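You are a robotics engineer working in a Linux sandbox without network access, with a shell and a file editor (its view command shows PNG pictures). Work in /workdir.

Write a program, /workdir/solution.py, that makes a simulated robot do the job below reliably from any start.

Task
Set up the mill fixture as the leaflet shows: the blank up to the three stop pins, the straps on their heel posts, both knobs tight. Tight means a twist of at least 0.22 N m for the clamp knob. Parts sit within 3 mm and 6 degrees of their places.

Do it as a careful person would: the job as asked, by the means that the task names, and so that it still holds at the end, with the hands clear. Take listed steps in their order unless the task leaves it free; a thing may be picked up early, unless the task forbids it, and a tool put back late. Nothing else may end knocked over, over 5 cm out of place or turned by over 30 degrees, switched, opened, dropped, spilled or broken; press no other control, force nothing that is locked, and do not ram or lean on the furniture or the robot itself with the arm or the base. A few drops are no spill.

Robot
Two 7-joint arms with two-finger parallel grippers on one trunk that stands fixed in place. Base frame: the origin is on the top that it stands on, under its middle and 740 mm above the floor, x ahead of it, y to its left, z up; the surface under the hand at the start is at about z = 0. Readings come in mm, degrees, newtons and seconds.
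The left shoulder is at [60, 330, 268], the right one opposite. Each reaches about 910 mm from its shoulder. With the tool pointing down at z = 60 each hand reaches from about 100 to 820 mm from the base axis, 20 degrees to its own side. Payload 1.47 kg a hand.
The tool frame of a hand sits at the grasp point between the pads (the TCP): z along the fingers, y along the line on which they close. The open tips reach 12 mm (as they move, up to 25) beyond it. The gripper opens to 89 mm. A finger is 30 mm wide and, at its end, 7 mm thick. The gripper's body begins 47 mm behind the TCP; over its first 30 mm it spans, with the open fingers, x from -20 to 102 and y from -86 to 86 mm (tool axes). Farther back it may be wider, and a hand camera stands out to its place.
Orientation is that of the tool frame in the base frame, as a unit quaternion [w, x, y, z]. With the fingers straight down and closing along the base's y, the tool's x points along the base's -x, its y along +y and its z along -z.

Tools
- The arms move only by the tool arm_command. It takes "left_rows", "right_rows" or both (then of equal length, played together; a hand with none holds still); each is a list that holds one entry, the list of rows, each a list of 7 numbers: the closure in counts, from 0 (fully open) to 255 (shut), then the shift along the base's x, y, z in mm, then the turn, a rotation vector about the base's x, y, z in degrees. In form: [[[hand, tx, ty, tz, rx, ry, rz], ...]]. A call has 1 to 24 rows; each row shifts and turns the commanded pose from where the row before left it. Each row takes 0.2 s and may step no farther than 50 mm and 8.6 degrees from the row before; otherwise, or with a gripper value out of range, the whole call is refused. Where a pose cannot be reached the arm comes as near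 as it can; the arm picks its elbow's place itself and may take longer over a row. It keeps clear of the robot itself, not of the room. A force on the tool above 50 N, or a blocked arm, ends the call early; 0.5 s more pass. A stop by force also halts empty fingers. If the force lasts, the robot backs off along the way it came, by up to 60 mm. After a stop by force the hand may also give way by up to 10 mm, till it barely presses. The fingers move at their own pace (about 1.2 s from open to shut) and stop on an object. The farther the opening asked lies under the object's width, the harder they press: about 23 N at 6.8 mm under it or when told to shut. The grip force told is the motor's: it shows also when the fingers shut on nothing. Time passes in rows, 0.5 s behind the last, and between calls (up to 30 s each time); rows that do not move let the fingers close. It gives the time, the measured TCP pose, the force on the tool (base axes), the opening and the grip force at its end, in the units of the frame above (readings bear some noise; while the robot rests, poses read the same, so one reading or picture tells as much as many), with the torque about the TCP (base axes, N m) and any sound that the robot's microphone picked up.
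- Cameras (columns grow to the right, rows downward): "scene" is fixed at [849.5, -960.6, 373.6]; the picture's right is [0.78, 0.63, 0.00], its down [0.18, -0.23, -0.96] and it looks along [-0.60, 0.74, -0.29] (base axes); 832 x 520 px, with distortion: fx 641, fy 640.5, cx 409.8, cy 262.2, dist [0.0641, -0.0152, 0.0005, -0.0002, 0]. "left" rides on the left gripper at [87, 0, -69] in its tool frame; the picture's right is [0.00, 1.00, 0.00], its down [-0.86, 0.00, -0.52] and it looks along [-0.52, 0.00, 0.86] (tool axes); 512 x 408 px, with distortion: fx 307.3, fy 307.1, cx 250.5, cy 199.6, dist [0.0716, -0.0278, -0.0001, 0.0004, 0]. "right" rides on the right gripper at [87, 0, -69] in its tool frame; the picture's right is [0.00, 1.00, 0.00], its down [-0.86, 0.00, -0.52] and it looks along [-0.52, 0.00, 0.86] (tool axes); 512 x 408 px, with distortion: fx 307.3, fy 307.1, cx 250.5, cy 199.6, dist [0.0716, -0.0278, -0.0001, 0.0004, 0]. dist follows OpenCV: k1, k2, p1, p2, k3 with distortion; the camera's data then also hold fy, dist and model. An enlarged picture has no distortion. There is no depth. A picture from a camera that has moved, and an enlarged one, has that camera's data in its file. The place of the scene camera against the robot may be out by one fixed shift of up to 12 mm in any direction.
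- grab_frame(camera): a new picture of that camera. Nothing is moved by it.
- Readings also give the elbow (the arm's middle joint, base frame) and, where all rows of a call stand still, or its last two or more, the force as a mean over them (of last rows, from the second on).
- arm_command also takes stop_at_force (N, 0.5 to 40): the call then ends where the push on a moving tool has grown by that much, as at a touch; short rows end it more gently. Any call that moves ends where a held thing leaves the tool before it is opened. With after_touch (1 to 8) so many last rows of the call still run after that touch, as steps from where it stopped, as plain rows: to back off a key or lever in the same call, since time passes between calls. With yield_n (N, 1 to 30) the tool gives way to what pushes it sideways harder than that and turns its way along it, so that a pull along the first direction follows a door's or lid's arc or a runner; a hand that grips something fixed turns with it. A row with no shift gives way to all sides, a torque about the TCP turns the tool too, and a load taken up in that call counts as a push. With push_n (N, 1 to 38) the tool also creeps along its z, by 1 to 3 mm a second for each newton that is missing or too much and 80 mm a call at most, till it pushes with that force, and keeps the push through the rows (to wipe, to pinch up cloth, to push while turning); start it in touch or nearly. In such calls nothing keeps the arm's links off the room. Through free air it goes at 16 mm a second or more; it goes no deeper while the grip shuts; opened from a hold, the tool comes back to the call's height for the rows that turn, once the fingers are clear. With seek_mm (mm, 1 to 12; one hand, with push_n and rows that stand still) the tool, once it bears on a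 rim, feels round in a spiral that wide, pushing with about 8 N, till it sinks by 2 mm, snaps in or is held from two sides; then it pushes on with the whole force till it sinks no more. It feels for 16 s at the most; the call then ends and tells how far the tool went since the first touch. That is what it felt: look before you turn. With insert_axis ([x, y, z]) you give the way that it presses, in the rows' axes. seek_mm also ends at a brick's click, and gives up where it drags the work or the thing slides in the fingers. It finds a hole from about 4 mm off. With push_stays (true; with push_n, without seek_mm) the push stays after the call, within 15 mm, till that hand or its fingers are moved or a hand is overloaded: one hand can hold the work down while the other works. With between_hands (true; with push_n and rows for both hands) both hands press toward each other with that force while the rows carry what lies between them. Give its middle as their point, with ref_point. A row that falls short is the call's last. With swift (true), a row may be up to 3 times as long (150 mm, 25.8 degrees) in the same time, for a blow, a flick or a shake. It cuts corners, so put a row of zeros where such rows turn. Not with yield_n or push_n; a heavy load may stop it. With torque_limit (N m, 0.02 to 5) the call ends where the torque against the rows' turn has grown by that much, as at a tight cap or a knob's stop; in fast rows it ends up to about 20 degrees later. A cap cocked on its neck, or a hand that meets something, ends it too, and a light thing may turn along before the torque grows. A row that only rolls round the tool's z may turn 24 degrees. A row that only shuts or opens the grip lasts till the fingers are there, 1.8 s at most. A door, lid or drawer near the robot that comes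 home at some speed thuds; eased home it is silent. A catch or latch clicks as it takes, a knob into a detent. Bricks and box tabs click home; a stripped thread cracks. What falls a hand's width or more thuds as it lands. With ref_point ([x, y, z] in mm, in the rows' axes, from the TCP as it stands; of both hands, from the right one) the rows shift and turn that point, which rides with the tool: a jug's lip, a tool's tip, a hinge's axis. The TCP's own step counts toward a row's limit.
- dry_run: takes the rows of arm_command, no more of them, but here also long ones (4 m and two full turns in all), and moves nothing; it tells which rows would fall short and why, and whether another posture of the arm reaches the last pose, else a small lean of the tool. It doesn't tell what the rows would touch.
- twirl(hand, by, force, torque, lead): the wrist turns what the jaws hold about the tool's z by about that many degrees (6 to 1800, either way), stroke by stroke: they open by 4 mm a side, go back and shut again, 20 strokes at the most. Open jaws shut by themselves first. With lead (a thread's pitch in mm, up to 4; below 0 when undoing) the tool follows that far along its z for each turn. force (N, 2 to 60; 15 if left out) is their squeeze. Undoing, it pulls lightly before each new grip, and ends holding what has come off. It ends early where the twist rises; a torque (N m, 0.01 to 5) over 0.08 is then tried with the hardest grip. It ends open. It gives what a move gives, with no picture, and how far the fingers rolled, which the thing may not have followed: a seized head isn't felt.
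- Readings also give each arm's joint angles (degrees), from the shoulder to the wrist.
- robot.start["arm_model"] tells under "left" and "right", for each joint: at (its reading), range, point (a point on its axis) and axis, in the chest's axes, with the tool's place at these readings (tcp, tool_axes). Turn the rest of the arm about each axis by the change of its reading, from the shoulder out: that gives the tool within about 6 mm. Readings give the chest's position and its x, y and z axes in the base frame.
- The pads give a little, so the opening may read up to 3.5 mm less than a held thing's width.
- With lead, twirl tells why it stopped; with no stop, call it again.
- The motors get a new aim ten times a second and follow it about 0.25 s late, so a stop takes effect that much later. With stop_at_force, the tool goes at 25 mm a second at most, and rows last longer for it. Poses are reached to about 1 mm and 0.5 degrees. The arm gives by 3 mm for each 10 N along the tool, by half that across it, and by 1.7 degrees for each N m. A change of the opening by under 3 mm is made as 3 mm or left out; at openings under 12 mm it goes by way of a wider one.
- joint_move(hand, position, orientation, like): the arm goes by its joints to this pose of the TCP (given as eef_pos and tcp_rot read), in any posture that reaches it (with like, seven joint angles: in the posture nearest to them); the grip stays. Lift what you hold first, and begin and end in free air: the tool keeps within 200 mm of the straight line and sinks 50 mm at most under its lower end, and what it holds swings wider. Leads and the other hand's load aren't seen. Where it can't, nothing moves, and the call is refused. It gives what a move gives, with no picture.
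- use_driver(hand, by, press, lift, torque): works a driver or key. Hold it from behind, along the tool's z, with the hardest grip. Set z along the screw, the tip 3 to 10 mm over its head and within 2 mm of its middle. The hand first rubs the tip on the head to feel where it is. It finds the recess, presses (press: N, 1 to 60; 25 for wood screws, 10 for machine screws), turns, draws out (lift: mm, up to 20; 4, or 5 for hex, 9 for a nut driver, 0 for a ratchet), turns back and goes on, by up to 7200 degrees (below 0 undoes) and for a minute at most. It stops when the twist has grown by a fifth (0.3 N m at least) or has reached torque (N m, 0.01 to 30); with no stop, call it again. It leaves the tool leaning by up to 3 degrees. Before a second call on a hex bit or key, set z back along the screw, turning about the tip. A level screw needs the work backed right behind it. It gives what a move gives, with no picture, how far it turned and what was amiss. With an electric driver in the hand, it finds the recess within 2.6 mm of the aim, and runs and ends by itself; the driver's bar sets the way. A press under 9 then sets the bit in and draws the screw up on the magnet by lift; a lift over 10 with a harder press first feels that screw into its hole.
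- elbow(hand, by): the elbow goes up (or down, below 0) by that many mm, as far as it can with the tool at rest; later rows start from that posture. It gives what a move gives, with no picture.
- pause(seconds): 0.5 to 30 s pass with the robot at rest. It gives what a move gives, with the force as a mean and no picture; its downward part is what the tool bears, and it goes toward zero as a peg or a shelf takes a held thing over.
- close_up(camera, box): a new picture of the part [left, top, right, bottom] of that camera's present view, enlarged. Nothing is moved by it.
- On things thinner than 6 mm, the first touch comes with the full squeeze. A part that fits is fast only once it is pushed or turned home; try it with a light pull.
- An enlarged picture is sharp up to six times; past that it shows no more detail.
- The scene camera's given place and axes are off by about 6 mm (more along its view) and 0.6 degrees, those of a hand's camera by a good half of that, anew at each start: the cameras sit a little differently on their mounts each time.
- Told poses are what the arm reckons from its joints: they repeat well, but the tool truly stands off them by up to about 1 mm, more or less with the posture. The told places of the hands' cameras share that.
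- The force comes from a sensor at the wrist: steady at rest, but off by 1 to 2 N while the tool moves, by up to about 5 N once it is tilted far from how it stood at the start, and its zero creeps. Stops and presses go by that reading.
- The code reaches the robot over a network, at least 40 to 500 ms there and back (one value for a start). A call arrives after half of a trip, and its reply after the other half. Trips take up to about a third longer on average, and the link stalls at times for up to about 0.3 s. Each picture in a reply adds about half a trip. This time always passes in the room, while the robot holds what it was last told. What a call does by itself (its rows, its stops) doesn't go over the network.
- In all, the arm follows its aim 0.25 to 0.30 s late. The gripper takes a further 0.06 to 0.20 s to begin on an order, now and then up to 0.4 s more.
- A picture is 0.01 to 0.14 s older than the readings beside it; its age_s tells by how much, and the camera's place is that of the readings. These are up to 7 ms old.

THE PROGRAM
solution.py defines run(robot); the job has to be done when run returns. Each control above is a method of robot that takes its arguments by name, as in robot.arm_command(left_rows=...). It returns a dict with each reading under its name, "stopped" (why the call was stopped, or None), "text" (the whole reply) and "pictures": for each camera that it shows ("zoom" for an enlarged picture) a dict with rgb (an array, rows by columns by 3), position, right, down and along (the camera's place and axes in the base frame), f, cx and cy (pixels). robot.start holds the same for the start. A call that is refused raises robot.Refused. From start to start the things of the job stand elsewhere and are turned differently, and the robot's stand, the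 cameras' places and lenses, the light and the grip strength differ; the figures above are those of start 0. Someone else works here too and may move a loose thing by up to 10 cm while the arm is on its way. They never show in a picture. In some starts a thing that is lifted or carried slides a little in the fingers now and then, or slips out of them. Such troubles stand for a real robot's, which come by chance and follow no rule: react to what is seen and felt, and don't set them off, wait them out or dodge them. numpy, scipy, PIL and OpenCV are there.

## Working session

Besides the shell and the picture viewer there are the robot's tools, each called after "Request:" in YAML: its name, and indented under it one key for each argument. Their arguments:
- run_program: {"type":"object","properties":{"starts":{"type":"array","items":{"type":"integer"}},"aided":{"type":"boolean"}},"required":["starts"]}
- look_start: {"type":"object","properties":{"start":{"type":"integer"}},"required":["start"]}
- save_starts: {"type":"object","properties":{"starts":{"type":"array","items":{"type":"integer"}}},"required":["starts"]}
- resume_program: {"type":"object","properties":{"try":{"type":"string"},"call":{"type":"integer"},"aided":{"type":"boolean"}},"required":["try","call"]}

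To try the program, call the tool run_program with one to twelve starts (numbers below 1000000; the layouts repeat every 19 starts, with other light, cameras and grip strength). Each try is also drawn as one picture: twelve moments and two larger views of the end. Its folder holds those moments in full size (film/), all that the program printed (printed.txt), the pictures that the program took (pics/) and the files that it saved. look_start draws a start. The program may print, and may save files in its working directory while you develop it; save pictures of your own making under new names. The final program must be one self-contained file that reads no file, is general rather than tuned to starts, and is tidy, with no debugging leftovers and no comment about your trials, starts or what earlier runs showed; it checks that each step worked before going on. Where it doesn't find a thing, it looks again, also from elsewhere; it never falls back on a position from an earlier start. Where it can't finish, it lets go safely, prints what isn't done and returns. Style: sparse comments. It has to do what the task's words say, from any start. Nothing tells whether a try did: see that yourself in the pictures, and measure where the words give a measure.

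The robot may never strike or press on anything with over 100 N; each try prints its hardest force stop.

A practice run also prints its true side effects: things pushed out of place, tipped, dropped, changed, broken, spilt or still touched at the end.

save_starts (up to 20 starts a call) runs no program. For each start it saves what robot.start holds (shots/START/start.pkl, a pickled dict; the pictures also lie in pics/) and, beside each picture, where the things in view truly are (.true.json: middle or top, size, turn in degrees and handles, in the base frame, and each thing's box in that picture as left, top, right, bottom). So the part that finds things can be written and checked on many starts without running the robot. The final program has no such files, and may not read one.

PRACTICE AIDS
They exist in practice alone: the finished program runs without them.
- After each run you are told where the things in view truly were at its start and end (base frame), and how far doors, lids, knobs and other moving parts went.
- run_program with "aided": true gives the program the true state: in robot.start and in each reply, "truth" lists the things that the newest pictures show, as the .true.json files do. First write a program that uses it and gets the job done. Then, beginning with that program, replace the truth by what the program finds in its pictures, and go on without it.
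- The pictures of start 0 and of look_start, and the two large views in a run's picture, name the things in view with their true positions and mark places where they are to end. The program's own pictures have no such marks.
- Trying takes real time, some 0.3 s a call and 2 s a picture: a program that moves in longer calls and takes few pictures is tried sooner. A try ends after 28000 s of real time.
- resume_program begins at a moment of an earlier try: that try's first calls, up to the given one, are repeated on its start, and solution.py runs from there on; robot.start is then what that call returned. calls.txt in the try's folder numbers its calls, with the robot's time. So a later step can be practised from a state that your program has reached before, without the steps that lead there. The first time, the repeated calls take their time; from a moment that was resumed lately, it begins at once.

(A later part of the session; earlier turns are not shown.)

```bash
cd /workdir; cat src/50_bench.py
```

```text
# ---------------------------------------------------------------- the bench

BENCH = block(-750, 750, -420, 450, -50, 100)


class Bench:
    """What is known of the bench, and the ways to learn more."""

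    def __init__(self, robot):
        self.arms = [Arm(robot, side) for side in ("left", "right")]
        self.plate = self.leaflet = self.last_seen = None
        self.parts, self.unknown, self.tried = [], [], []
        self.surveys = 0

    @property
    def deck(self):
        return self.plate[2, 3] + DECK

    def other(self, arm):
        return self.arms[arm is self.arms[0]]

    def furniture(self):
        """What stands fast, and the bounds round the plate that the arms keep within."""
        if self.leaflet is None:
            return TRUNK + [block(250, 2000, -2000, 2000, 0, 290)]
        back = max(440, apply(inverse(self.plate) @ self.leaflet, 195 * Y)[1])
        bounds = [block(-2000, 2000, back, 2000, 0, 2000), block(-2000, 2000, back - 260, 2000, 715, 2000),
                  block(-2000, -1020, -2000, 2000, 0, 2000), block(1020, 2000, -2000, 2000, 0, 2000)]
        return (TRUNK + SHEET.at(self.leaflet @ LEAN) + [EASEL.at(self.leaflet)]
                + [solid.at(self.plate) for solid in bounds] + PLATE.at(self.plate))

    def things(self, but=None):
        return [solid for part in self.parts if part is not but for solid in part.solids]

    def fixed(self, arm):
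        return self.furniture() + self.other(arm).chain.column

    def lookouts(self, arm, goals, across=85):
        """The goals that the arm takes its camera to with ease: their indices and its postures."""
        index, q = arm.chain.postures(np.asarray(goals))
        if not len(q):
            return index, q
        easy = arm.chain.crowding(q, hand_bulk(OPEN), self.fixed(arm) + [TABLE]) < -8
        easy &= (-120 < q[:, 0]) & (q[:, 0] < across) & (np.abs(q[:, 4]) < 80)
        return index[easy], q[easy]

    def clutter(self):
        return self.furniture() + [TABLE.at(pose(CLUTTER * Z))]

    def make_way(self, arm, stops):
        """Folds the arm away from the postures that the other one is to stop at, and from its way there."""
        other, balls = self.other(arm), hand_bulk(OPEN)
        way = np.vstack([stops, *np.linspace([other.joints, *stops[:-1]], stops, 6)[1:-1]])

        def room(q):
            gaps = other.chain.gaps(way, balls, arm.chain.solids(q))[:, :-1].min(1)
            return 3 * min(gaps[0], 50) + 2 * min(gaps[:len(stops)].min(), 100) + min(gaps.min(), 100)

        now = room(arm.joints)
        if now < 450:
            parks = np.array([(swing, fold, 0, elbow, 0, 180 - fold - elbow, 0) for swing in range(-150, 61, 30)
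                              for fold, elbow in ((-50, 132), (-30, 148), (12, 78))], float)
            parks = parks[arm.chain.crowding(parks, balls, self.clutter()[len(TRUNK):]) < 0]
            gains = np.array([room(q) - arm.effort(q) / 3 - now for q in parks])
            for k in np.argsort(-gains)[:6]:
                if gains[k] < 0 or arm.travel(parks[k], self.clutter() + other.solids):
                    break

    def travel(self, arm, goal, load=(), later=()):
        """Takes the arm to a posture, over all that may lie on the bench and round the other arm."""
        other = self.other(arm)
        for each in self.arms:
            each.withdraw()
        width = arm.width
        self.make_way(other, [goal, *later])
        if arm.travel(goal, self.clutter() + other.solids, load):
            return True
        if abs(arm.width - width) > 4 or not arm.travel(PARK, self.clutter() + other.solids, load):
            return False
        self.make_way(other, [goal, *later])
        return arm.travel(goal, self.clutter() + other.solids, load)

    def approach(self, arm, stance, load=(), later=()):
        self.tried.append((arm, stance.tool))
        arrived = self.travel(arm, stance.posture, load, later)
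        if arrived:
            arm.way = stance.way
        return arrived

    def watch(self, arm, posture):
        """Takes the camera to a lookout, with the fingers out of its way."""
        if arm.opening < 60:
            arm.withdraw()
            arm.grip(OPEN)
        arrived = self.travel(arm, posture)
        arm.rest()
        return arrived

    def circle(self, arm, point, count):
        """Takes the camera to lookouts on several sides of a point, and yields at each."""
        tilts, yaws = lattice((0, 28), range(0, 360, 20)).T
        index, q = self.lookouts(arm, [pose(point - frame @ apply(LENS, 290 * Z), frame)
                                       for frame in map(tool_frame, yaws, tilts)])
        tilts, yaws = tilts[index], yaws[index]
        spread = 1e3 - np.array([arm.effort(goal) for goal in q]) - 5 * tilts
        while count and spread.max(initial=0) > 0:
            k = spread.argmax()
            spread = np.minimum(spread, np.hypot((yaws - yaws[k] + 180) % 360 - 180, 4 * (tilts - tilts[k])) - 25)
            if self.watch(arm, q[k]):
                count -= 1
                yield

    def get_bearings(self):
        for arm in self.arms:
            arm.shift(max(420 - arm.tool[2, 3], 0) * Z)
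        for arm in self.arms + self.arms[:1]:
            arm.travel(PARK, self.furniture() + [TABLE] + self.other(arm).solids)
        views = []
        for x, y in ((290, 60), (290, -60), (340, 230), (340, -230), (440, 60), (150, 170), (150, -170)):
            arm = self.arms[y < 0]
            _, postures = self.lookouts(arm, [pose((x, y, 450), tool_frame(180, 31))])
            if any(self.watch(arm, posture) for posture in postures):
                views.append(arm.look())
                self.plate = find_plate(views[-1]) if self.plate is None else self.plate
            for view in views[::-1] if self.plate is not None else ():
                self.leaflet = find_leaflet(view, self.plate)
                if self.leaflet is not None:
                    return
        raise Trouble("the fixture plate and its leaflet were not found")

    def calibrate(self, arm):
        """Finds how the camera sits on the hand, from pictures of the plate from several sides."""
        views = [arm.look(apply(self.plate, lattice((0, u), (-62, 62), [DECK])))
                 for _ in self.circle(arm, apply(self.plate, DECK * Z), 5) for u in (-122, 122)]

        def place(x, view):
            return view.T @ inverse(view.told @ twist(x[:6])) @ self.plate @ twist(x[6:])

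        x, quality = align(views, PLATE, place, (4, 4, 4, 0.5, 0.5, 0.5, 5, 5, 0.1, 0, 0, 1), 6, self.things())
        if len(views) < 6 or quality < 0.6:
            raise Trouble(f"the {arm.side} camera could not be set by the plate")
        arm.lens_error, self.plate = x[:6], self.plate @ twist(x[6:])

    def screens(self, view, point, radius, but=None):
        """The solids that may hide something near the point."""
        sight = np.linspace(point, view.eye, 25)
        return [solid for solid in self.things(but) + self.furniture() if solid.distance(sight).min() < radius + 10]

    def tops(self, kind):
        """What a part may lie on: the solid, its level, and the places of the holes that it may stand in."""
        bodies = [(PLATE.solids[0].at(self.plate), PIN_HOLES + POST_HOLES)]
        bodies += [(part.solids[0], RACK_HOLES * (part.kind.shape is RACK)) for part in self.parts
                   if part.kind.shape in (RACK, BLANK, STRAP) and part.kind is not kind and upright(part.T)]
        return [(top, top.T[2, 3] + top.half[2], apply(top.T, np.insert(np.reshape(holes, (-1, 2)), 2, top.half[2], 1)))
                for top, holes in bodies if kind.shape is not RACK]

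    def shown(self, view, shape, T, but=None):
        """The share of a shape's edges that the view would show."""
        edges, _ = shape.edges(T, view, 100, self.screens(view, apply(T, shape.middle), shape.radius, but))
        return len(edges) / 100 * view.holds(view.project(apply(T, shape.points))).mean()

    def credit(self, view, kind, T, quality, but=None):
        """A fit's quality, less where little of the part shows, and nil where no part can rest so."""
        shape, tops = kind.shape, self.tops(kind)
        middle, points = apply(T, shape.middle), apply(T, shape.points)
        under = max([level for top, level, _ in tops if top.distance((*middle[:2], level - 1)) < 0 < middle[2] - level + 12], default=0)
        sunk = kind.shank * any(norm(hole[:2] - middle[:2]) < 4 for *_, holes in tops for hole in holes)
        depth = under - points[:, 2].min()
        solids = self.things(but) + self.fixed(self.arms[0]) + self.arms[0].chain.column
        if min(abs(depth), abs(depth - sunk)) > 4 or nearest(solids, middle) < 1:
            return 0.0
        return quality * min(1, self.shown(view, shape, T, but) / 0.7)

    def identify(self, view, kind, point, reach, but=None):
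        """The pose of a part of that kind that the view shows within reach of the point, and how well it fits."""
        pixel, shape = view.project(point), kind.shape
        screens = self.screens(view, point, reach + shape.radius, but)
        levels = [(0.0, kind.rests)]
        for top, level, holes in self.tops(kind):
            if top.distance(view.ground(pixel, level + 10)[0] - 10 * Z) < reach:
                levels += [(level, kind.rests)] + [(level - kind.shank, kind.rests[:1])] * bool(kind.shank and len(holes))
        poses = [pose((*view.ground(pixel, level + apply(rest, shape.middle)[2])[0, :2], level)) @ rest
                 for level, ways in levels for rest in ways]
        step = max(reach / 12, 1.0)
        fits = [settle([view], shape, T, freedom(kind, T), 1.5 * step, screens)
                for score, T in match(view, shape, poses, disc(reach, step), 0.6 * step, screens)[:8] if score > 0.1]
        return max([(T, self.credit(view, kind, T, quality, but)) for T, quality in fits],
                   key=lambda fit: fit[1], default=(None, 0.0))

    def refit(self, view, part, reach=9):
        """Takes a part's pose from a close view; tells whether it still lies within reach of where it was."""
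        kind, free = part.kind, freedom(part.kind, part.T)
        screens = self.screens(view, part.middle, reach + kind.shape.radius, part)
        poses = [pose(part.middle) @ spin(Z, yaw) @ pose(-part.middle) @ part.T for yaw in range(-2 * free[5], 2 * free[5] + 1, 2)]
        T, quality = locate(view, kind.shape, poses, disc(reach, 0.75), free, screens)
        log('   locate', quality)
        if quality > 0.45:
            part.T = T
        return quality > 0.45

    def refit_plate(self, arm, point, half):
        """Takes the plate's pose anew, where enough of it shows round the point or else farther out; gives the close view."""
        close = arm.look(around(point, half))
        for wide in (False, True):
            T, quality = settle([arm.look() if wide else close], PLATE, self.plate, (2, 2, 0.7, 0, 0, 0.7), 3, self.things())
            log('   plate', wide, fmt(inverse(self.plate) @ T), quality)
            if quality > 0.5:
                for part in self.parts:
                    if part.seat:
                        part.T = T @ inverse(self.plate) @ part.T
                self.plate = T
                break
        return close

    def forget(self, part):
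        """Forgets a part, and the loose ones round it, which it may have knocked."""
        self.parts = [other for other in self.parts
                      if other is not part and (other.seat or not other.kind.pinches or apart(other.T, part.T) > 110)]
        self.last_seen = part.middle

    def missing(self, kind):
        return kind.count - sum(part.kind is kind for part in self.parts)

    def inspect(self, arm, kind, point, reach):
        """Looks closely at a place for a part of that kind, and notes it if it is there."""
        view = arm.look(around(point, kind.shape.radius + reach))
        T, quality = self.identify(view, kind, point, reach)
        if quality > (0.47 if kind.shape is KNOB else 0.6) and coloured(view, kind, T, arm.wood):
            self.parts.append(Part(kind, T))

    def scan(self, arm, kinds, thorough):
        """Looks for the missing parts in all that the camera now sees; thoroughly, also on top of other things."""
        view = arm.look()
        T, quality = settle([view], SHEET, self.leaflet @ LEAN, (4, 4, 0, 0, 0, 1), 6)
        if quality > 0.85 and view.holds(view.project(apply(self.leaflet, lattice((-210, 210), [0], [0])))).all():
            self.leaflet = T @ inverse(LEAN)
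        masked = [solid for each in self.arms for solid in each.solids[:-3]] + self.furniture()[:-len(PLATE.solids)]
        for kind in filter(self.missing, kinds):
            alike = [solid for part in self.parts for solid in part.solids
                     if not thorough or likeness(np.array(part.kind.tint), kind.tint) > 0.5]
            colours, arm.wood = tints(view, masked + alike + PLATE.at(self.plate)[thorough:], PLATE.solids[0].at(self.plate))
            points = spots(view, kind, colours)
            for *_, holes in self.tops(kind)[1:] if kind.shank else ():
                light = sample(view.rgb.max(2), view.project(holes))
                points[1:1] = list(holes[light > 1.5 * light.min(initial=255)] + 5 * Z)
            points = [point for point in points if norm(point - view.eye) < 1.45 * view.eye[2]
                      and view.holds(view.project(point), 8) and nearest(alike, point) > 1
                      and BENCH.at(self.plate).distance(point) < 0]
            for point in points[:kind.count + 3 + 3 * thorough]:
                if self.missing(kind) and nearest([s for p in self.parts if p.kind is kind for s in p.solids], point) > 1:
                    self.inspect(arm, kind, point, 8 + 0.6 * kind.shape.radius)

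    def survey(self, kinds, cells, height, thorough):
        """Looks over the cells, from as many places as it takes to find the parts."""
        corners = cells[:, None] + np.array([(20, 20, 0), (-20, -20, 0), (20, -20, 30), (-20, 20, 30)])
        screens = self.furniture() + [solid for arm in self.arms for solid in arm.chain.column]
        eyes = np.unique((cells[:, :2] / 130).round(), axis=0) * 130
        frames = [tool_frame(yaw, 28) for yaw in range(0, 360, 90)]
        goals = np.array([pose(np.r_[eye, height] - frame @ LENS[:3, 3], frame) for eye in eyes for frame in frames])
        fingers = finger_solids(OPEN)
        lookouts = []
        for arm in self.arms:
            for k, q in zip(*self.lookouts(arm, goals, 60)):
                eye = apply(goals[k], LENS[:3, 3])
                local = apply(inverse(goals[k] @ LENS), corners)
                seen = (np.abs(local[..., :2]) < local[..., 2:] * (0.72, 0.57)).all((1, 2))
                seen &= norm(cells - eye) < 1.3 * height
                seen[seen] = ~(hidden(screens, corners[seen], eye).any(1) | hidden(
                    fingers, apply(inverse(goals[k]), corners[seen]), LENS[:3, 3], 2).any(1))
                lookouts.append((arm, q, seen))
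        worth = np.exp(-norm(cells - np.median(cells, 0)) / 300)
        while lookouts and any(self.missing(kind) for kind in kinds):
            gains = [worth[seen].sum() / (1 + arm.effort(q) / 400) for arm, q, seen in lookouts]
            arm, q, seen = lookouts.pop(np.argmax(gains))
            if max(gains) < 0.05:
                break
            if self.watch(arm, q):
                self.scan(arm, kinds, thorough)
                worth[seen] *= 0.002

    def search(self, kinds):
        """Finds missing parts: any near where one was lost, then those kinds all over the bench, at last from lower down."""
        cells = apply(self.plate, lattice(np.arange(-700, 701, 40), np.arange(-420, 301, 40), [0]))
        cells = cells[np.min([norm(cells - arm.chain.shoulder) for arm in self.arms], 0) < 900]
        rounds = [(kinds, cells, 430, False), (kinds, cells, 330, True)]
        if self.last_seen is not None:
            rounds.insert(0, (KINDS, cells[norm(cells[:, :2] - self.last_seen[:2]) < 220], 330, True))
        self.last_seen = None
        for sought, where, height, thorough in rounds:
            if len(where) and any(self.missing(kind) for kind in sought):
                self.survey(sought, where, height, thorough)

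    def take_stock(self):
        """Finds all the loose things anew."""
        self.parts = [part for part in self.parts if part.seat]
        self.surveys += 1
        self.search(KINDS)
```

```bash
cd /workdir; cat src/60_planning.py src/70_handling.py
```

```text
# ---------------------------------------------------------------- planning a transfer

GAP, TIGHT_GAP = 9.0, 3.5

# hold: the part's pose in the tool's frame; width, span: the opening on the part, and on the way to it
Grasp = namedtuple("Grasp", "cost hold width span")
# way: the line that the hand comes down along, per mm of height; posture: the arm's at its upper end
Stance = namedtuple("Stance", "cost index tool way posture")
Plan = namedtuple("Plan", "cost arm part grasp pick place goals floor")


def lowest(kind, T):
    return apply(T, kind.shape.points)[:, 2].min()


def alike(kind, T):
    """The poses in which a part stands just as at T."""
    return np.array([T @ spin(Z, yaw) for yaw in (kind.turns if upright(T) else [0])])


def grasps(kind, T, goal, floor):
    """Ways to take a part at T such that it can be set down as the goal stands, the fingertips above the floor."""
    shift = goal @ inverse(T)
    drops = (0, 13) if kind.shape in (STRAP, BLANK) and shift[2, 2] < 0.9 else (0,)
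    aside, bite = lattice(np.arange(-13, 14), np.arange(0.5, 10.1, 0.5)).T
    sides = (0,) if upright(T) and upright(goal) and 180 in kind.turns else (0, 180)
    found = []
    for (axis, width, along, up, awkward), side, tilt, early in product(
            kind.pinches, sides, (0, 15, -15, 30, -30, 45, -45, 60), drops):
        across, waist = T[:3, :3] @ axis, apply(T, (along, 0, up))
        frame = tool_frame(np.degrees(np.arctan2(-across[0], across[1])) + side, tilt)
        lean = np.degrees(np.arccos(np.clip(-shift[2, :3] @ frame[:, 2], -1, 1)))
        if abs(across[2]) > 0.2 or abs(goal[2, :3] @ axis) > 0.1 or lean > 62:
            continue
        tips = waist + np.add.outer((-15, 15), aside)[..., None] * frame[:, 0] + bite[:, None] * frame[:, 2]
        fits = (tips[..., 2] > lowest(kind, T) + 1.5) & (apply(shift, tips)[..., 2] > floor + 2.4 - early)
        depth = fits.all(0) * (np.minimum(bite, 15 - np.abs(aside)) - 0.02 * np.abs(aside))
        for k in {(depth * where).argmax() for where in (1, aside > 11, aside < -11)}:
            if depth[k] > 2:
                tool = pose(waist + frame @ (aside[k], 0, bite[k] - fingertip(width)), frame)
                cost = (0.5 * abs(tilt) - 0.1 * tilt + 0.5 * lean + 8 * max(7 - depth[k], 0) + early + awkward
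                        + 25 * (depth[k] < depth.max()) + 150 * (floor > 0 and abs(along) > 10))
                found += [Grasp(cost + extra, inverse(tool) @ T, width, min(width + gap, OPEN))
                          for gap, extra in ((GAP, 0), (TIGHT_GAP, 45))]
    return sorted(found, key=lambda grasp: grasp.cost)


def releases(goals, grasp, floor):
    """The tool poses that set a part down at the goals, a little short where the fingertips need it."""
    tools = goals @ inverse(grasp.hold)
    tips = apply(tools[0], lattice((-15, 15), [0], [fingertip(grasp.width)]))
    return raised(tools, max(floor + 2 - tips[:, 2].min(), 0))


def stances(bench, arm, tools, grasp, part, T, slants=(0,)):
    """The ways to bring the hand down to one of the tool poses, at the part's pose T; the best first."""
    fixed = bench.fixed(arm) + [TABLE]
    solids = [solid for solid in fixed + bench.things(part) if solid.distance(tools[0, :3, 3]) < 300]
    balls = np.vstack([hand_balls(grasp.width), hand_balls(grasp.span)])
    hands = np.einsum("nij,kj->nki", tools[:, :3, :3], balls[:, :3]) + tools[:, None, :3, 3]
    index = np.flatnonzero((nearest(solids, hands) - balls[:, 3]).min(1) > 0.6)
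    index, slant = np.repeat(index, len(slants)), np.tile(slants, len(index))
    ways = Z + np.tan(np.radians(slant))[:, None] * np.cross(tools[index, :3, 1], Z)
    outline = apply(T, part.kind.shape.points[::11])
    hurdles = [solid for solid in solids if solid not in fixed or len(slants) > 1 and solid is not TABLE]
    play, gap = min(nearest(hurdles, outline).min() - 0.5, 2), np.full(len(index), 1e3)
    for rise in (6, 14, 24, 36, 50, 65, 85):
        gap = np.minimum(gap, (nearest(solids, hands[index] + rise * ways[:, None]) - balls[:, 3]).min(1))
        free = (gap > 1.5) & (nearest(hurdles, outline + rise * ways[:, None]).min(1) > play)
        index, slant, ways, gap = index[free], slant[free], ways[free], gap[free]
    overs = tools[index]
    overs[:, :3, 3] += max(HOVER - min(lowest(part.kind, T), hand_bottom(tools[0], grasp.width)), 50) * ways
    k, high = arm.chain.postures(overs)
    if not len(k):
        return []
    index, slant, ways, gap = index[k], slant[k], ways[k], gap[k]
    low, reached = arm.chain.solve(tools[index], high)
    balls = hand_balls(grasp.span)
    room = np.minimum(arm.chain.gaps(high, balls, fixed), arm.chain.gaps(low, balls[balls[:, 3] > 20], fixed))
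    eyes = tools[index] @ LENS[:, 3]
    unseen = np.array([hidden(solids, outline + 4 * Z, eye[:3] + 12 * way).mean() for eye, way in zip(eyes, ways)])
    again = sum(15 + 45 * np.exp(-(norm(rotvec(tools[index, :3, :3] @ tool[:3, :3].T)) / 40) ** 2)
                for used, tool in bench.tried if used is arm and apart(tool, tools[0]) < 40)
    cost = (4 * np.maximum(7 - gap, 0) + 0.8 * np.maximum(berths(fixed) + 12 - room, 0).max(1) + 0.5 * np.abs(slant)
            + 40 * unseen + again + 0.4 * np.maximum(62 - high[:, 3], 0) + 2 * np.maximum(high[:, 3] - 150, 0)
            + 0.15 * np.maximum(np.abs(high[:, 4]) - 50, 0) + 0.02 * np.abs(high[:, 6]))
    return [Stance(cost[k], index[k], tools[index[k]], ways[k], high[k])
            for k in np.argsort(cost) if reached[k] and room[k].min() > 2]


def reaches(arm, T):
    return norm(T[:2, 3] - arm.chain.shoulder[:2]) < 920


class Reach:
    """The ways for the hands to a part at a pose, each worked out only once."""

    def __init__(self, bench, part, T):
        self.bench, self.part, self.T, self.known = bench, part, T, {}

    def pick(self, arm, grasp):
        key = arm, grasp.span, tuple(grasp.hold.round(2).ravel() + 0.0)
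            kind = self.part.kind
            slants = (0, 30, -30, 55, -55) if lowest(kind, self.T) < 3 else (0,)
            tools = alike(kind, self.T) @ inverse(grasp.hold)
            self.known[key] = stances(self.bench, arm, tools, grasp, self.part, self.T, slants)[:1]

    def exists(self):
        return any(self.pick(arm, grasp) for grasp in grasps(self.part.kind, self.T, self.T, lowest(self.part.kind, self.T) - 1)
                   for arm in self.bench.arms if reaches(arm, self.T))

    def plan(self, goals, floor, limit=np.inf):
        """The best way for one arm to take the part to one of the goals, at less than that cost; or None."""
        part, best = self.part, None
        for grasp, arm in product(grasps(part.kind, self.T, goals[0], floor), self.bench.arms):
            if grasp.cost >= limit or not (reaches(arm, self.T) and reaches(arm, goals[0])):
                continue
            tools = releases(goals, grasp, floor)
            if part.kind.shape is KNOB and floor and tools[0, 2, 2] > -0.999:
                continue
            for pick in self.pick(arm, grasp):
                if grasp.cost + pick.cost < limit:
                    for place in stances(self.bench, arm, tools, grasp, part, goals[0])[:1]:
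                        if grasp.cost + pick.cost + place.cost < limit:
                            limit = grasp.cost + pick.cost + place.cost
                            best = Plan(limit, arm, part, grasp, pick, place, goals, floor)
        return best


def free_spots(bench, part):
    """Places on the bench with room for a part and the fingers, those handy for both arms first."""
    spots = apply(bench.plate, lattice(np.arange(-350, 351, 25), np.arange(-200, 151, 25), [10]))
    room = nearest(bench.fixed(bench.arms[0]) + bench.arms[0].chain.column + bench.things(part) + bench.unknown, spots)
    stretch = np.max([np.abs(norm(spots - arm.chain.shoulder * (1, 1, 0)) - 420) for arm in bench.arms], 0)
    worth = np.where(room > part.kind.shape.radius + 25, np.minimum(room, 110) * 3 - stretch, -np.inf)
    while worth.max() > -np.inf:
        spot = spots[worth.argmax()]
        worth[norm(spots - spot) < 80] = -np.inf
        yield spot[:2]


def staged(kind, frame, spot):
    """The poses in which a part, resting that way, may be left on a spot."""
    yaws = [0] if upright(frame) and len(kind.turns) > 4 else range(0, 360, 45)
    return [pose((*spot, 0)) @ rest for rest in rests(kind.shape, (frame, yaws))]


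def plan_detour(reach, goals=None):
    """A transfer to a free spot, in a pose from which the part can go on to the goals or be stood up; or None."""
    bench, part, kind, now = reach.bench, reach.part, reach.part.kind, reach.T[:3, :3]
    frames = [LYING] if overturned(now) else [now] if upright(now) else [UP, now]

    def onward(stage, spot):
        ahead = Reach(bench, part, stage)
        if upright(stage):
            plan = ahead.plan(goals, bench.deck, 150)
            return plan and plan.cost
        plan = ahead.plan(alike(kind, staged(kind, UP, spot)[0]), 0, 150)
        return plan and plan.cost + 100

    def options(spot):
        for stage in chain(*(staged(kind, frame, spot) for frame in frames)):
            if apart(stage, part.T) > 20 or norm(rotvec(stage[:3, :3] @ now.T)) > 20:
                plan = reach.plan(alike(kind, stage), 0)
                more = plan and (0 if goals is None else onward(stage, spot))
                if more is not None:
                    yield plan._replace(cost=plan.cost + more)

    if not reach.exists():
        return None
    plans = (plan for spot in islice(free_spots(bench, part), 8) for plan in islice(options(spot), 1))
    return min(islice(plans, 3), key=lambda plan: plan.cost, default=None)


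def plan_clearing(bench, part):
    """A transfer that takes away a loose neighbour which keeps the fingers from the part; or None."""
    near = sorted((other for other in bench.parts if other.kind.pinches and not other.seat
                   and 0 < norm(other.middle - part.middle) < 130), key=lambda other: norm(other.middle - part.middle))
    emptier = copy(bench)
    for count in range(1, len(near) + 1):
        emptier.parts = [other for other in bench.parts if other not in near[:count]]
        if Reach(emptier, part, part.T).exists():
            return next(filter(None, (plan_detour(Reach(bench, other, other.T)) for other in near[:count][::-1])), None)
    return None


def plan_drag(bench, part):
    """An arm, its stance with the shut fingertips on top of a part, and a shift that draws it into the open; or None."""
    points = apply(part.T, part.kind.shape.points)
    top = points[points[:, 2] > points[:, 2].max() - 1].mean(0)
    body = points[points[:, 2] > part.middle[2] - 1][::5]
    solids = bench.fixed(bench.arms[0]) + bench.arms[0].chain.column + bench.things(part)
    shifts, shares = 45 * turn(Z, ANY) @ X, (0.15, 0.4, 0.7, 1)
    room = sum(nearest(solids, body + share * shifts[:, None]).min(1) for share in shares)
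    touches = [(0, x, y) for x, y in product((0, -11, 11), (0, -4, 4))] + [(30, -15, 0), (-30, 15, 0), (50, -15, 0)]
    tools = np.array([pose(top, tool_frame(yaw, tilt)) @ pose((-x, -y, -fingertip(0))) for tilt, x, y in touches for yaw in ANY])
    balls = hand_balls(0)
    hands = np.array([apply(tool, balls[:, :3]) for tool in tools])
    for shift in shifts[np.argsort(-room)[:6]]:
        free = np.min([(nearest(solids, hands + share * shift) - balls[:, 3]).min(1) for share in shares], 0) > 2
        options = [(arm, stance) for arm in bench.arms if free.any()
                   for stance in stances(bench, arm, tools[free], Grasp(0, None, 0, 0), part, part.T, (0, 30, -30))]
        if options:
            return *min(options, key=lambda option: option[1].cost + apart(option[1].tool, pose(top))), shift
    return None


# ---------------------------------------------------------------- handling one part

class Transfer:
    """A part on its way in one hand; hold is its pose in the tool's frame."""

    def __init__(self, bench, plan):
        self.bench, self.arm, self.part, self.kind = bench, plan.arm, plan.part, plan.part.kind
        _, self.hold, self.width, self.span = plan.grasp
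        self.held, self.first_hold = False, self.hold

    @property
    def T(self):
        return self.arm.tool @ self.hold

    @property
    def grasp(self):
        return Grasp(0, self.hold, self.width, self.span)

    def lose(self, why):
        self.held = False
        self.bench.forget(self.part)
        raise Trouble(why)

    def check_grip(self):
        self.part.T = self.T
        if self.arm.opening or not -5 < self.arm.width - self.width < 3:
            self.let_go()
            self.lose(f"the {self.kind.name} is not in the fingers")

    def slide(self, since):
        points = self.kind.shape.points
        return norm(apply(self.hold, points) - apply(since, points)).max()

    def check_hold(self):
        if self.slide(self.first_hold) > (6 if self.kind.turns is ANY else 2.5):
            raise Trouble(f"the {self.kind.name} has slid in the fingers")

    def sight(self, tool):
        """Looks at the part anew, if it shows from here; gives the tool's pose for taking it."""
        bench, part, before = self.bench, self.part, self.part.T
        view = self.arm.look(around(part.middle, self.kind.shape.radius + 10))
        if bench.shown(view, self.kind.shape, part.T, part) > 0.35 and not bench.refit(view, part):
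            self.lose(f"the {self.kind.name} is no longer there")
        return part.T @ inverse(before) @ tool

    def take(self, stance, later):
        bench, arm, part = self.bench, self.arm, self.part
        part.T = alike(self.kind, part.T)[stance.index]
        arm.grip(self.span)
        if not bench.approach(arm, stance, later=[later.posture]):
            raise Trouble(f"the arm found no way to the {self.kind.name}")
        arm.rest()
        tool = self.sight(stance.tool)
        rise = apply(part.T, self.kind.shape.points)[:, 2].max() + 6 - hand_bottom(tool, self.span)
        if not arm.move(pose(rise * arm.way) @ tool, still=2, stop_at_force=10):
            raise Trouble(f"something is in the way to the {self.kind.name}")
        tool = self.sight(tool)
        arm.hone(pose(rise * arm.way) @ tool)
        if not arm.shift(-rise * arm.way, step=3, stop_at_force=7):
            if arm.tool[2, 3] > tool[2, 3] + 2:
                self.lose(f"the fingers met something beside the {self.kind.name}")
            arm.shift(0.8 * arm.way)
        arm.grip(0)
        arm.rest()
        self.hold, self.held = inverse(arm.tool) @ part.T, True
        self.check_grip()
        self.regard(resting=True)
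        self.first_hold = self.hold
        self.withdraw()
        self.check_grip()

    def regard(self, resting=False):
        """Sees how the part sits in the fingers."""
        shape, before = self.kind.shape, self.T
        view = self.arm.look(apply(before, 1.5 * (shape.points - shape.middle) + shape.middle))
        screens = self.bench.screens(view, self.part.middle, shape.radius, self.part)
        axes, roll = view.tool[:3, :3], 0 if self.kind.turns is ANY else 1
        T, quality = settle([view], shape, before, (2 if resting else 0.1, 1 if resting else 0.1, 0.2, 1, 1 + 3 * resting, roll),
                            2 if resting else 0.5, screens, axes)
        if not resting:
            pivot = pose(apply(before, shape.middle), axes)
            poses = [pivot @ spin(Y, angle) @ inverse(pivot) @ before for angle in range(-30, 31, 5)]
            shifts = np.outer(np.arange(-14, 4, 0.4), Z)
            slid, better = locate(view, shape, poses, shifts, (1, 0.3, 4, 0.5, 4, roll), screens, axes)
            log('   regard',fmt(inverse(view.tool)@T),quality,fmt(inverse(view.tool)@slid),better)
            T = slid if better > quality + 0.12 else before
        if self.kind.turns is ANY:
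            T = T @ spin(Z, -heading(inverse(before) @ T))
        self.hold = inverse(view.tool) @ T
        self.check_grip()

    def withdraw(self):
        self.arm.withdraw(lowest(self.kind, self.T) if self.held else HOVER)

    def carry(self, goals, floor):
        """Takes the part to above one of the goals; gives that one's index."""
        bench, arm = self.bench, self.arm
        for _ in range(3):
            hold, tools = self.hold, raised(releases(goals, self.grasp, floor), 2)
            load = np.insert(apply(hold, self.kind.shape.points[::9]), 3, 0, 1)
            for stance in stances(bench, arm, tools, self.grasp, self.part, goals[0])[:4]:
                arrived = bench.approach(arm, stance, [load])
                self.check_grip()
                if arrived:
                    break
            else:
                break
            arm.rest()
            self.regard()
            if floor:
                self.check_hold()
            if self.slide(hold) < 3:
                return stance.index
        raise Trouble(f"the {self.kind.name} cannot be brought to its place")

    def lower(self, goal):
        clear = self.arm.move(goal @ inverse(self.hold), still=2, stop_at_force=8)
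        self.check_grip()
        if not clear:
            raise Trouble(f"the {self.kind.name} met something on its way down")

    def aim(self, place, entry):
        """Holds the part just above that pose on the plate; gives the pose on the bench."""
        bench, arm = self.bench, self.arm
        self.lower(raised(bench.plate @ place, entry + 10))
        self.regard()
        self.check_hold()
        bench.refit_plate(arm, apply(bench.plate, place[:3, 3]), 55)
        arm.hone(raised(bench.plate @ place, entry + 3) @ inverse(self.hold))
        return bench.plate @ place

    def press(self, goal, floor, force=6):
        """Lowers the part till it bears or the fingers near the floor; gives how far it is left short of that."""
        tool = releases(goal[None], self.grasp, floor)[0]
        depth = min(self.T[2, 3] - goal[2, 3] + 3, hand_bottom(self.arm.tool, self.width) - floor - 1)
        self.arm.shift(-depth * Z, step=1.2, stop_at_force=force)
        self.check_grip()
        return self.arm.tool[2, 3] - tool[2, 3]

    def feel(self):
        """Feels round for the hole with the part's end."""
        self.arm.shift(np.zeros(3), still=3, push_n=10, seek_mm=4, insert_axis=[0, 0, -1])
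        self.arm.aim = self.arm.told
        self.check_grip()

    def insert(self, place, entry):
        for _ in range(3):
            goal = self.aim(place, entry)
            short = self.press(goal, self.bench.deck)
            if short > 1.2:
                self.feel()
                short = self.press(goal, self.bench.deck, 12)
                self.regard()
                self.check_hold()
            if short < 2:
                return
        raise Trouble(f"the {self.kind.name} does not go home")

    def set_down(self, goals):
        goal = goals[self.carry(goals, 0)]
        try:
            self.lower(raised(releases(goal[None], self.grasp, 0)[0] @ self.hold, 6))
        except Trouble:
            self.bench.unknown.append(pillar(50, 0, 40, *goal[:2, 3]))
            raise
        self.press(goal, 0)
        self.let_go()
        self.part.T = raised(self.T, goal[2, 3] - self.T[2, 3])

    def put_aside(self):
        """Sets the part down on a free spot, in the nearest way of resting, or else just as it hangs."""
        rest = max(self.kind.rests, key=lambda rest: rest[2, :3] @ self.T[2, :3])
        hanging, = rests(self.kind.shape, (self.T[:3, :3], [0]))
        for way, spot in product((rest, hanging), islice(free_spots(self.bench, self.part), 8)):
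            goals = np.array([flat(*spot, yaw) @ way for yaw in ANY])
            if stances(self.bench, self.arm, releases(goals, self.grasp, 0), self.grasp, self.part, goals[0]):
                return self.set_down(goals)
        raise Trouble(f"there is no room to set the {self.kind.name} down")

    def abandon(self):
        """Lowers the part on to whatever is under it, and leaves it there."""
        self.arm.shift(-lowest(self.kind, self.T) * Z, step=4, stop_at_force=5)
        self.let_go()
        self.bench.forget(self.part)

    def let_go(self):
        self.part.T, self.held = self.T, False
        self.arm.grip(self.span)


def drag(bench, part):
    """Draws a part that the fingers cannot get round into the open; tells whether there was a way to try."""
    plan = plan_drag(bench, part)
    if plan:
        arm, stance, shift = plan
        arm.grip(0)
        if bench.approach(arm, stance) and not arm.move(pose(-5 * arm.way) @ stance.tool, step=4, stop_at_force=4):
            arm.shift(-2 * Z, still=2)
            arm.shift(shift, step=4, stop_at_force=15)
        arm.way = Z
        arm.withdraw()
        bench.forget(part)
    return bool(plan)
```

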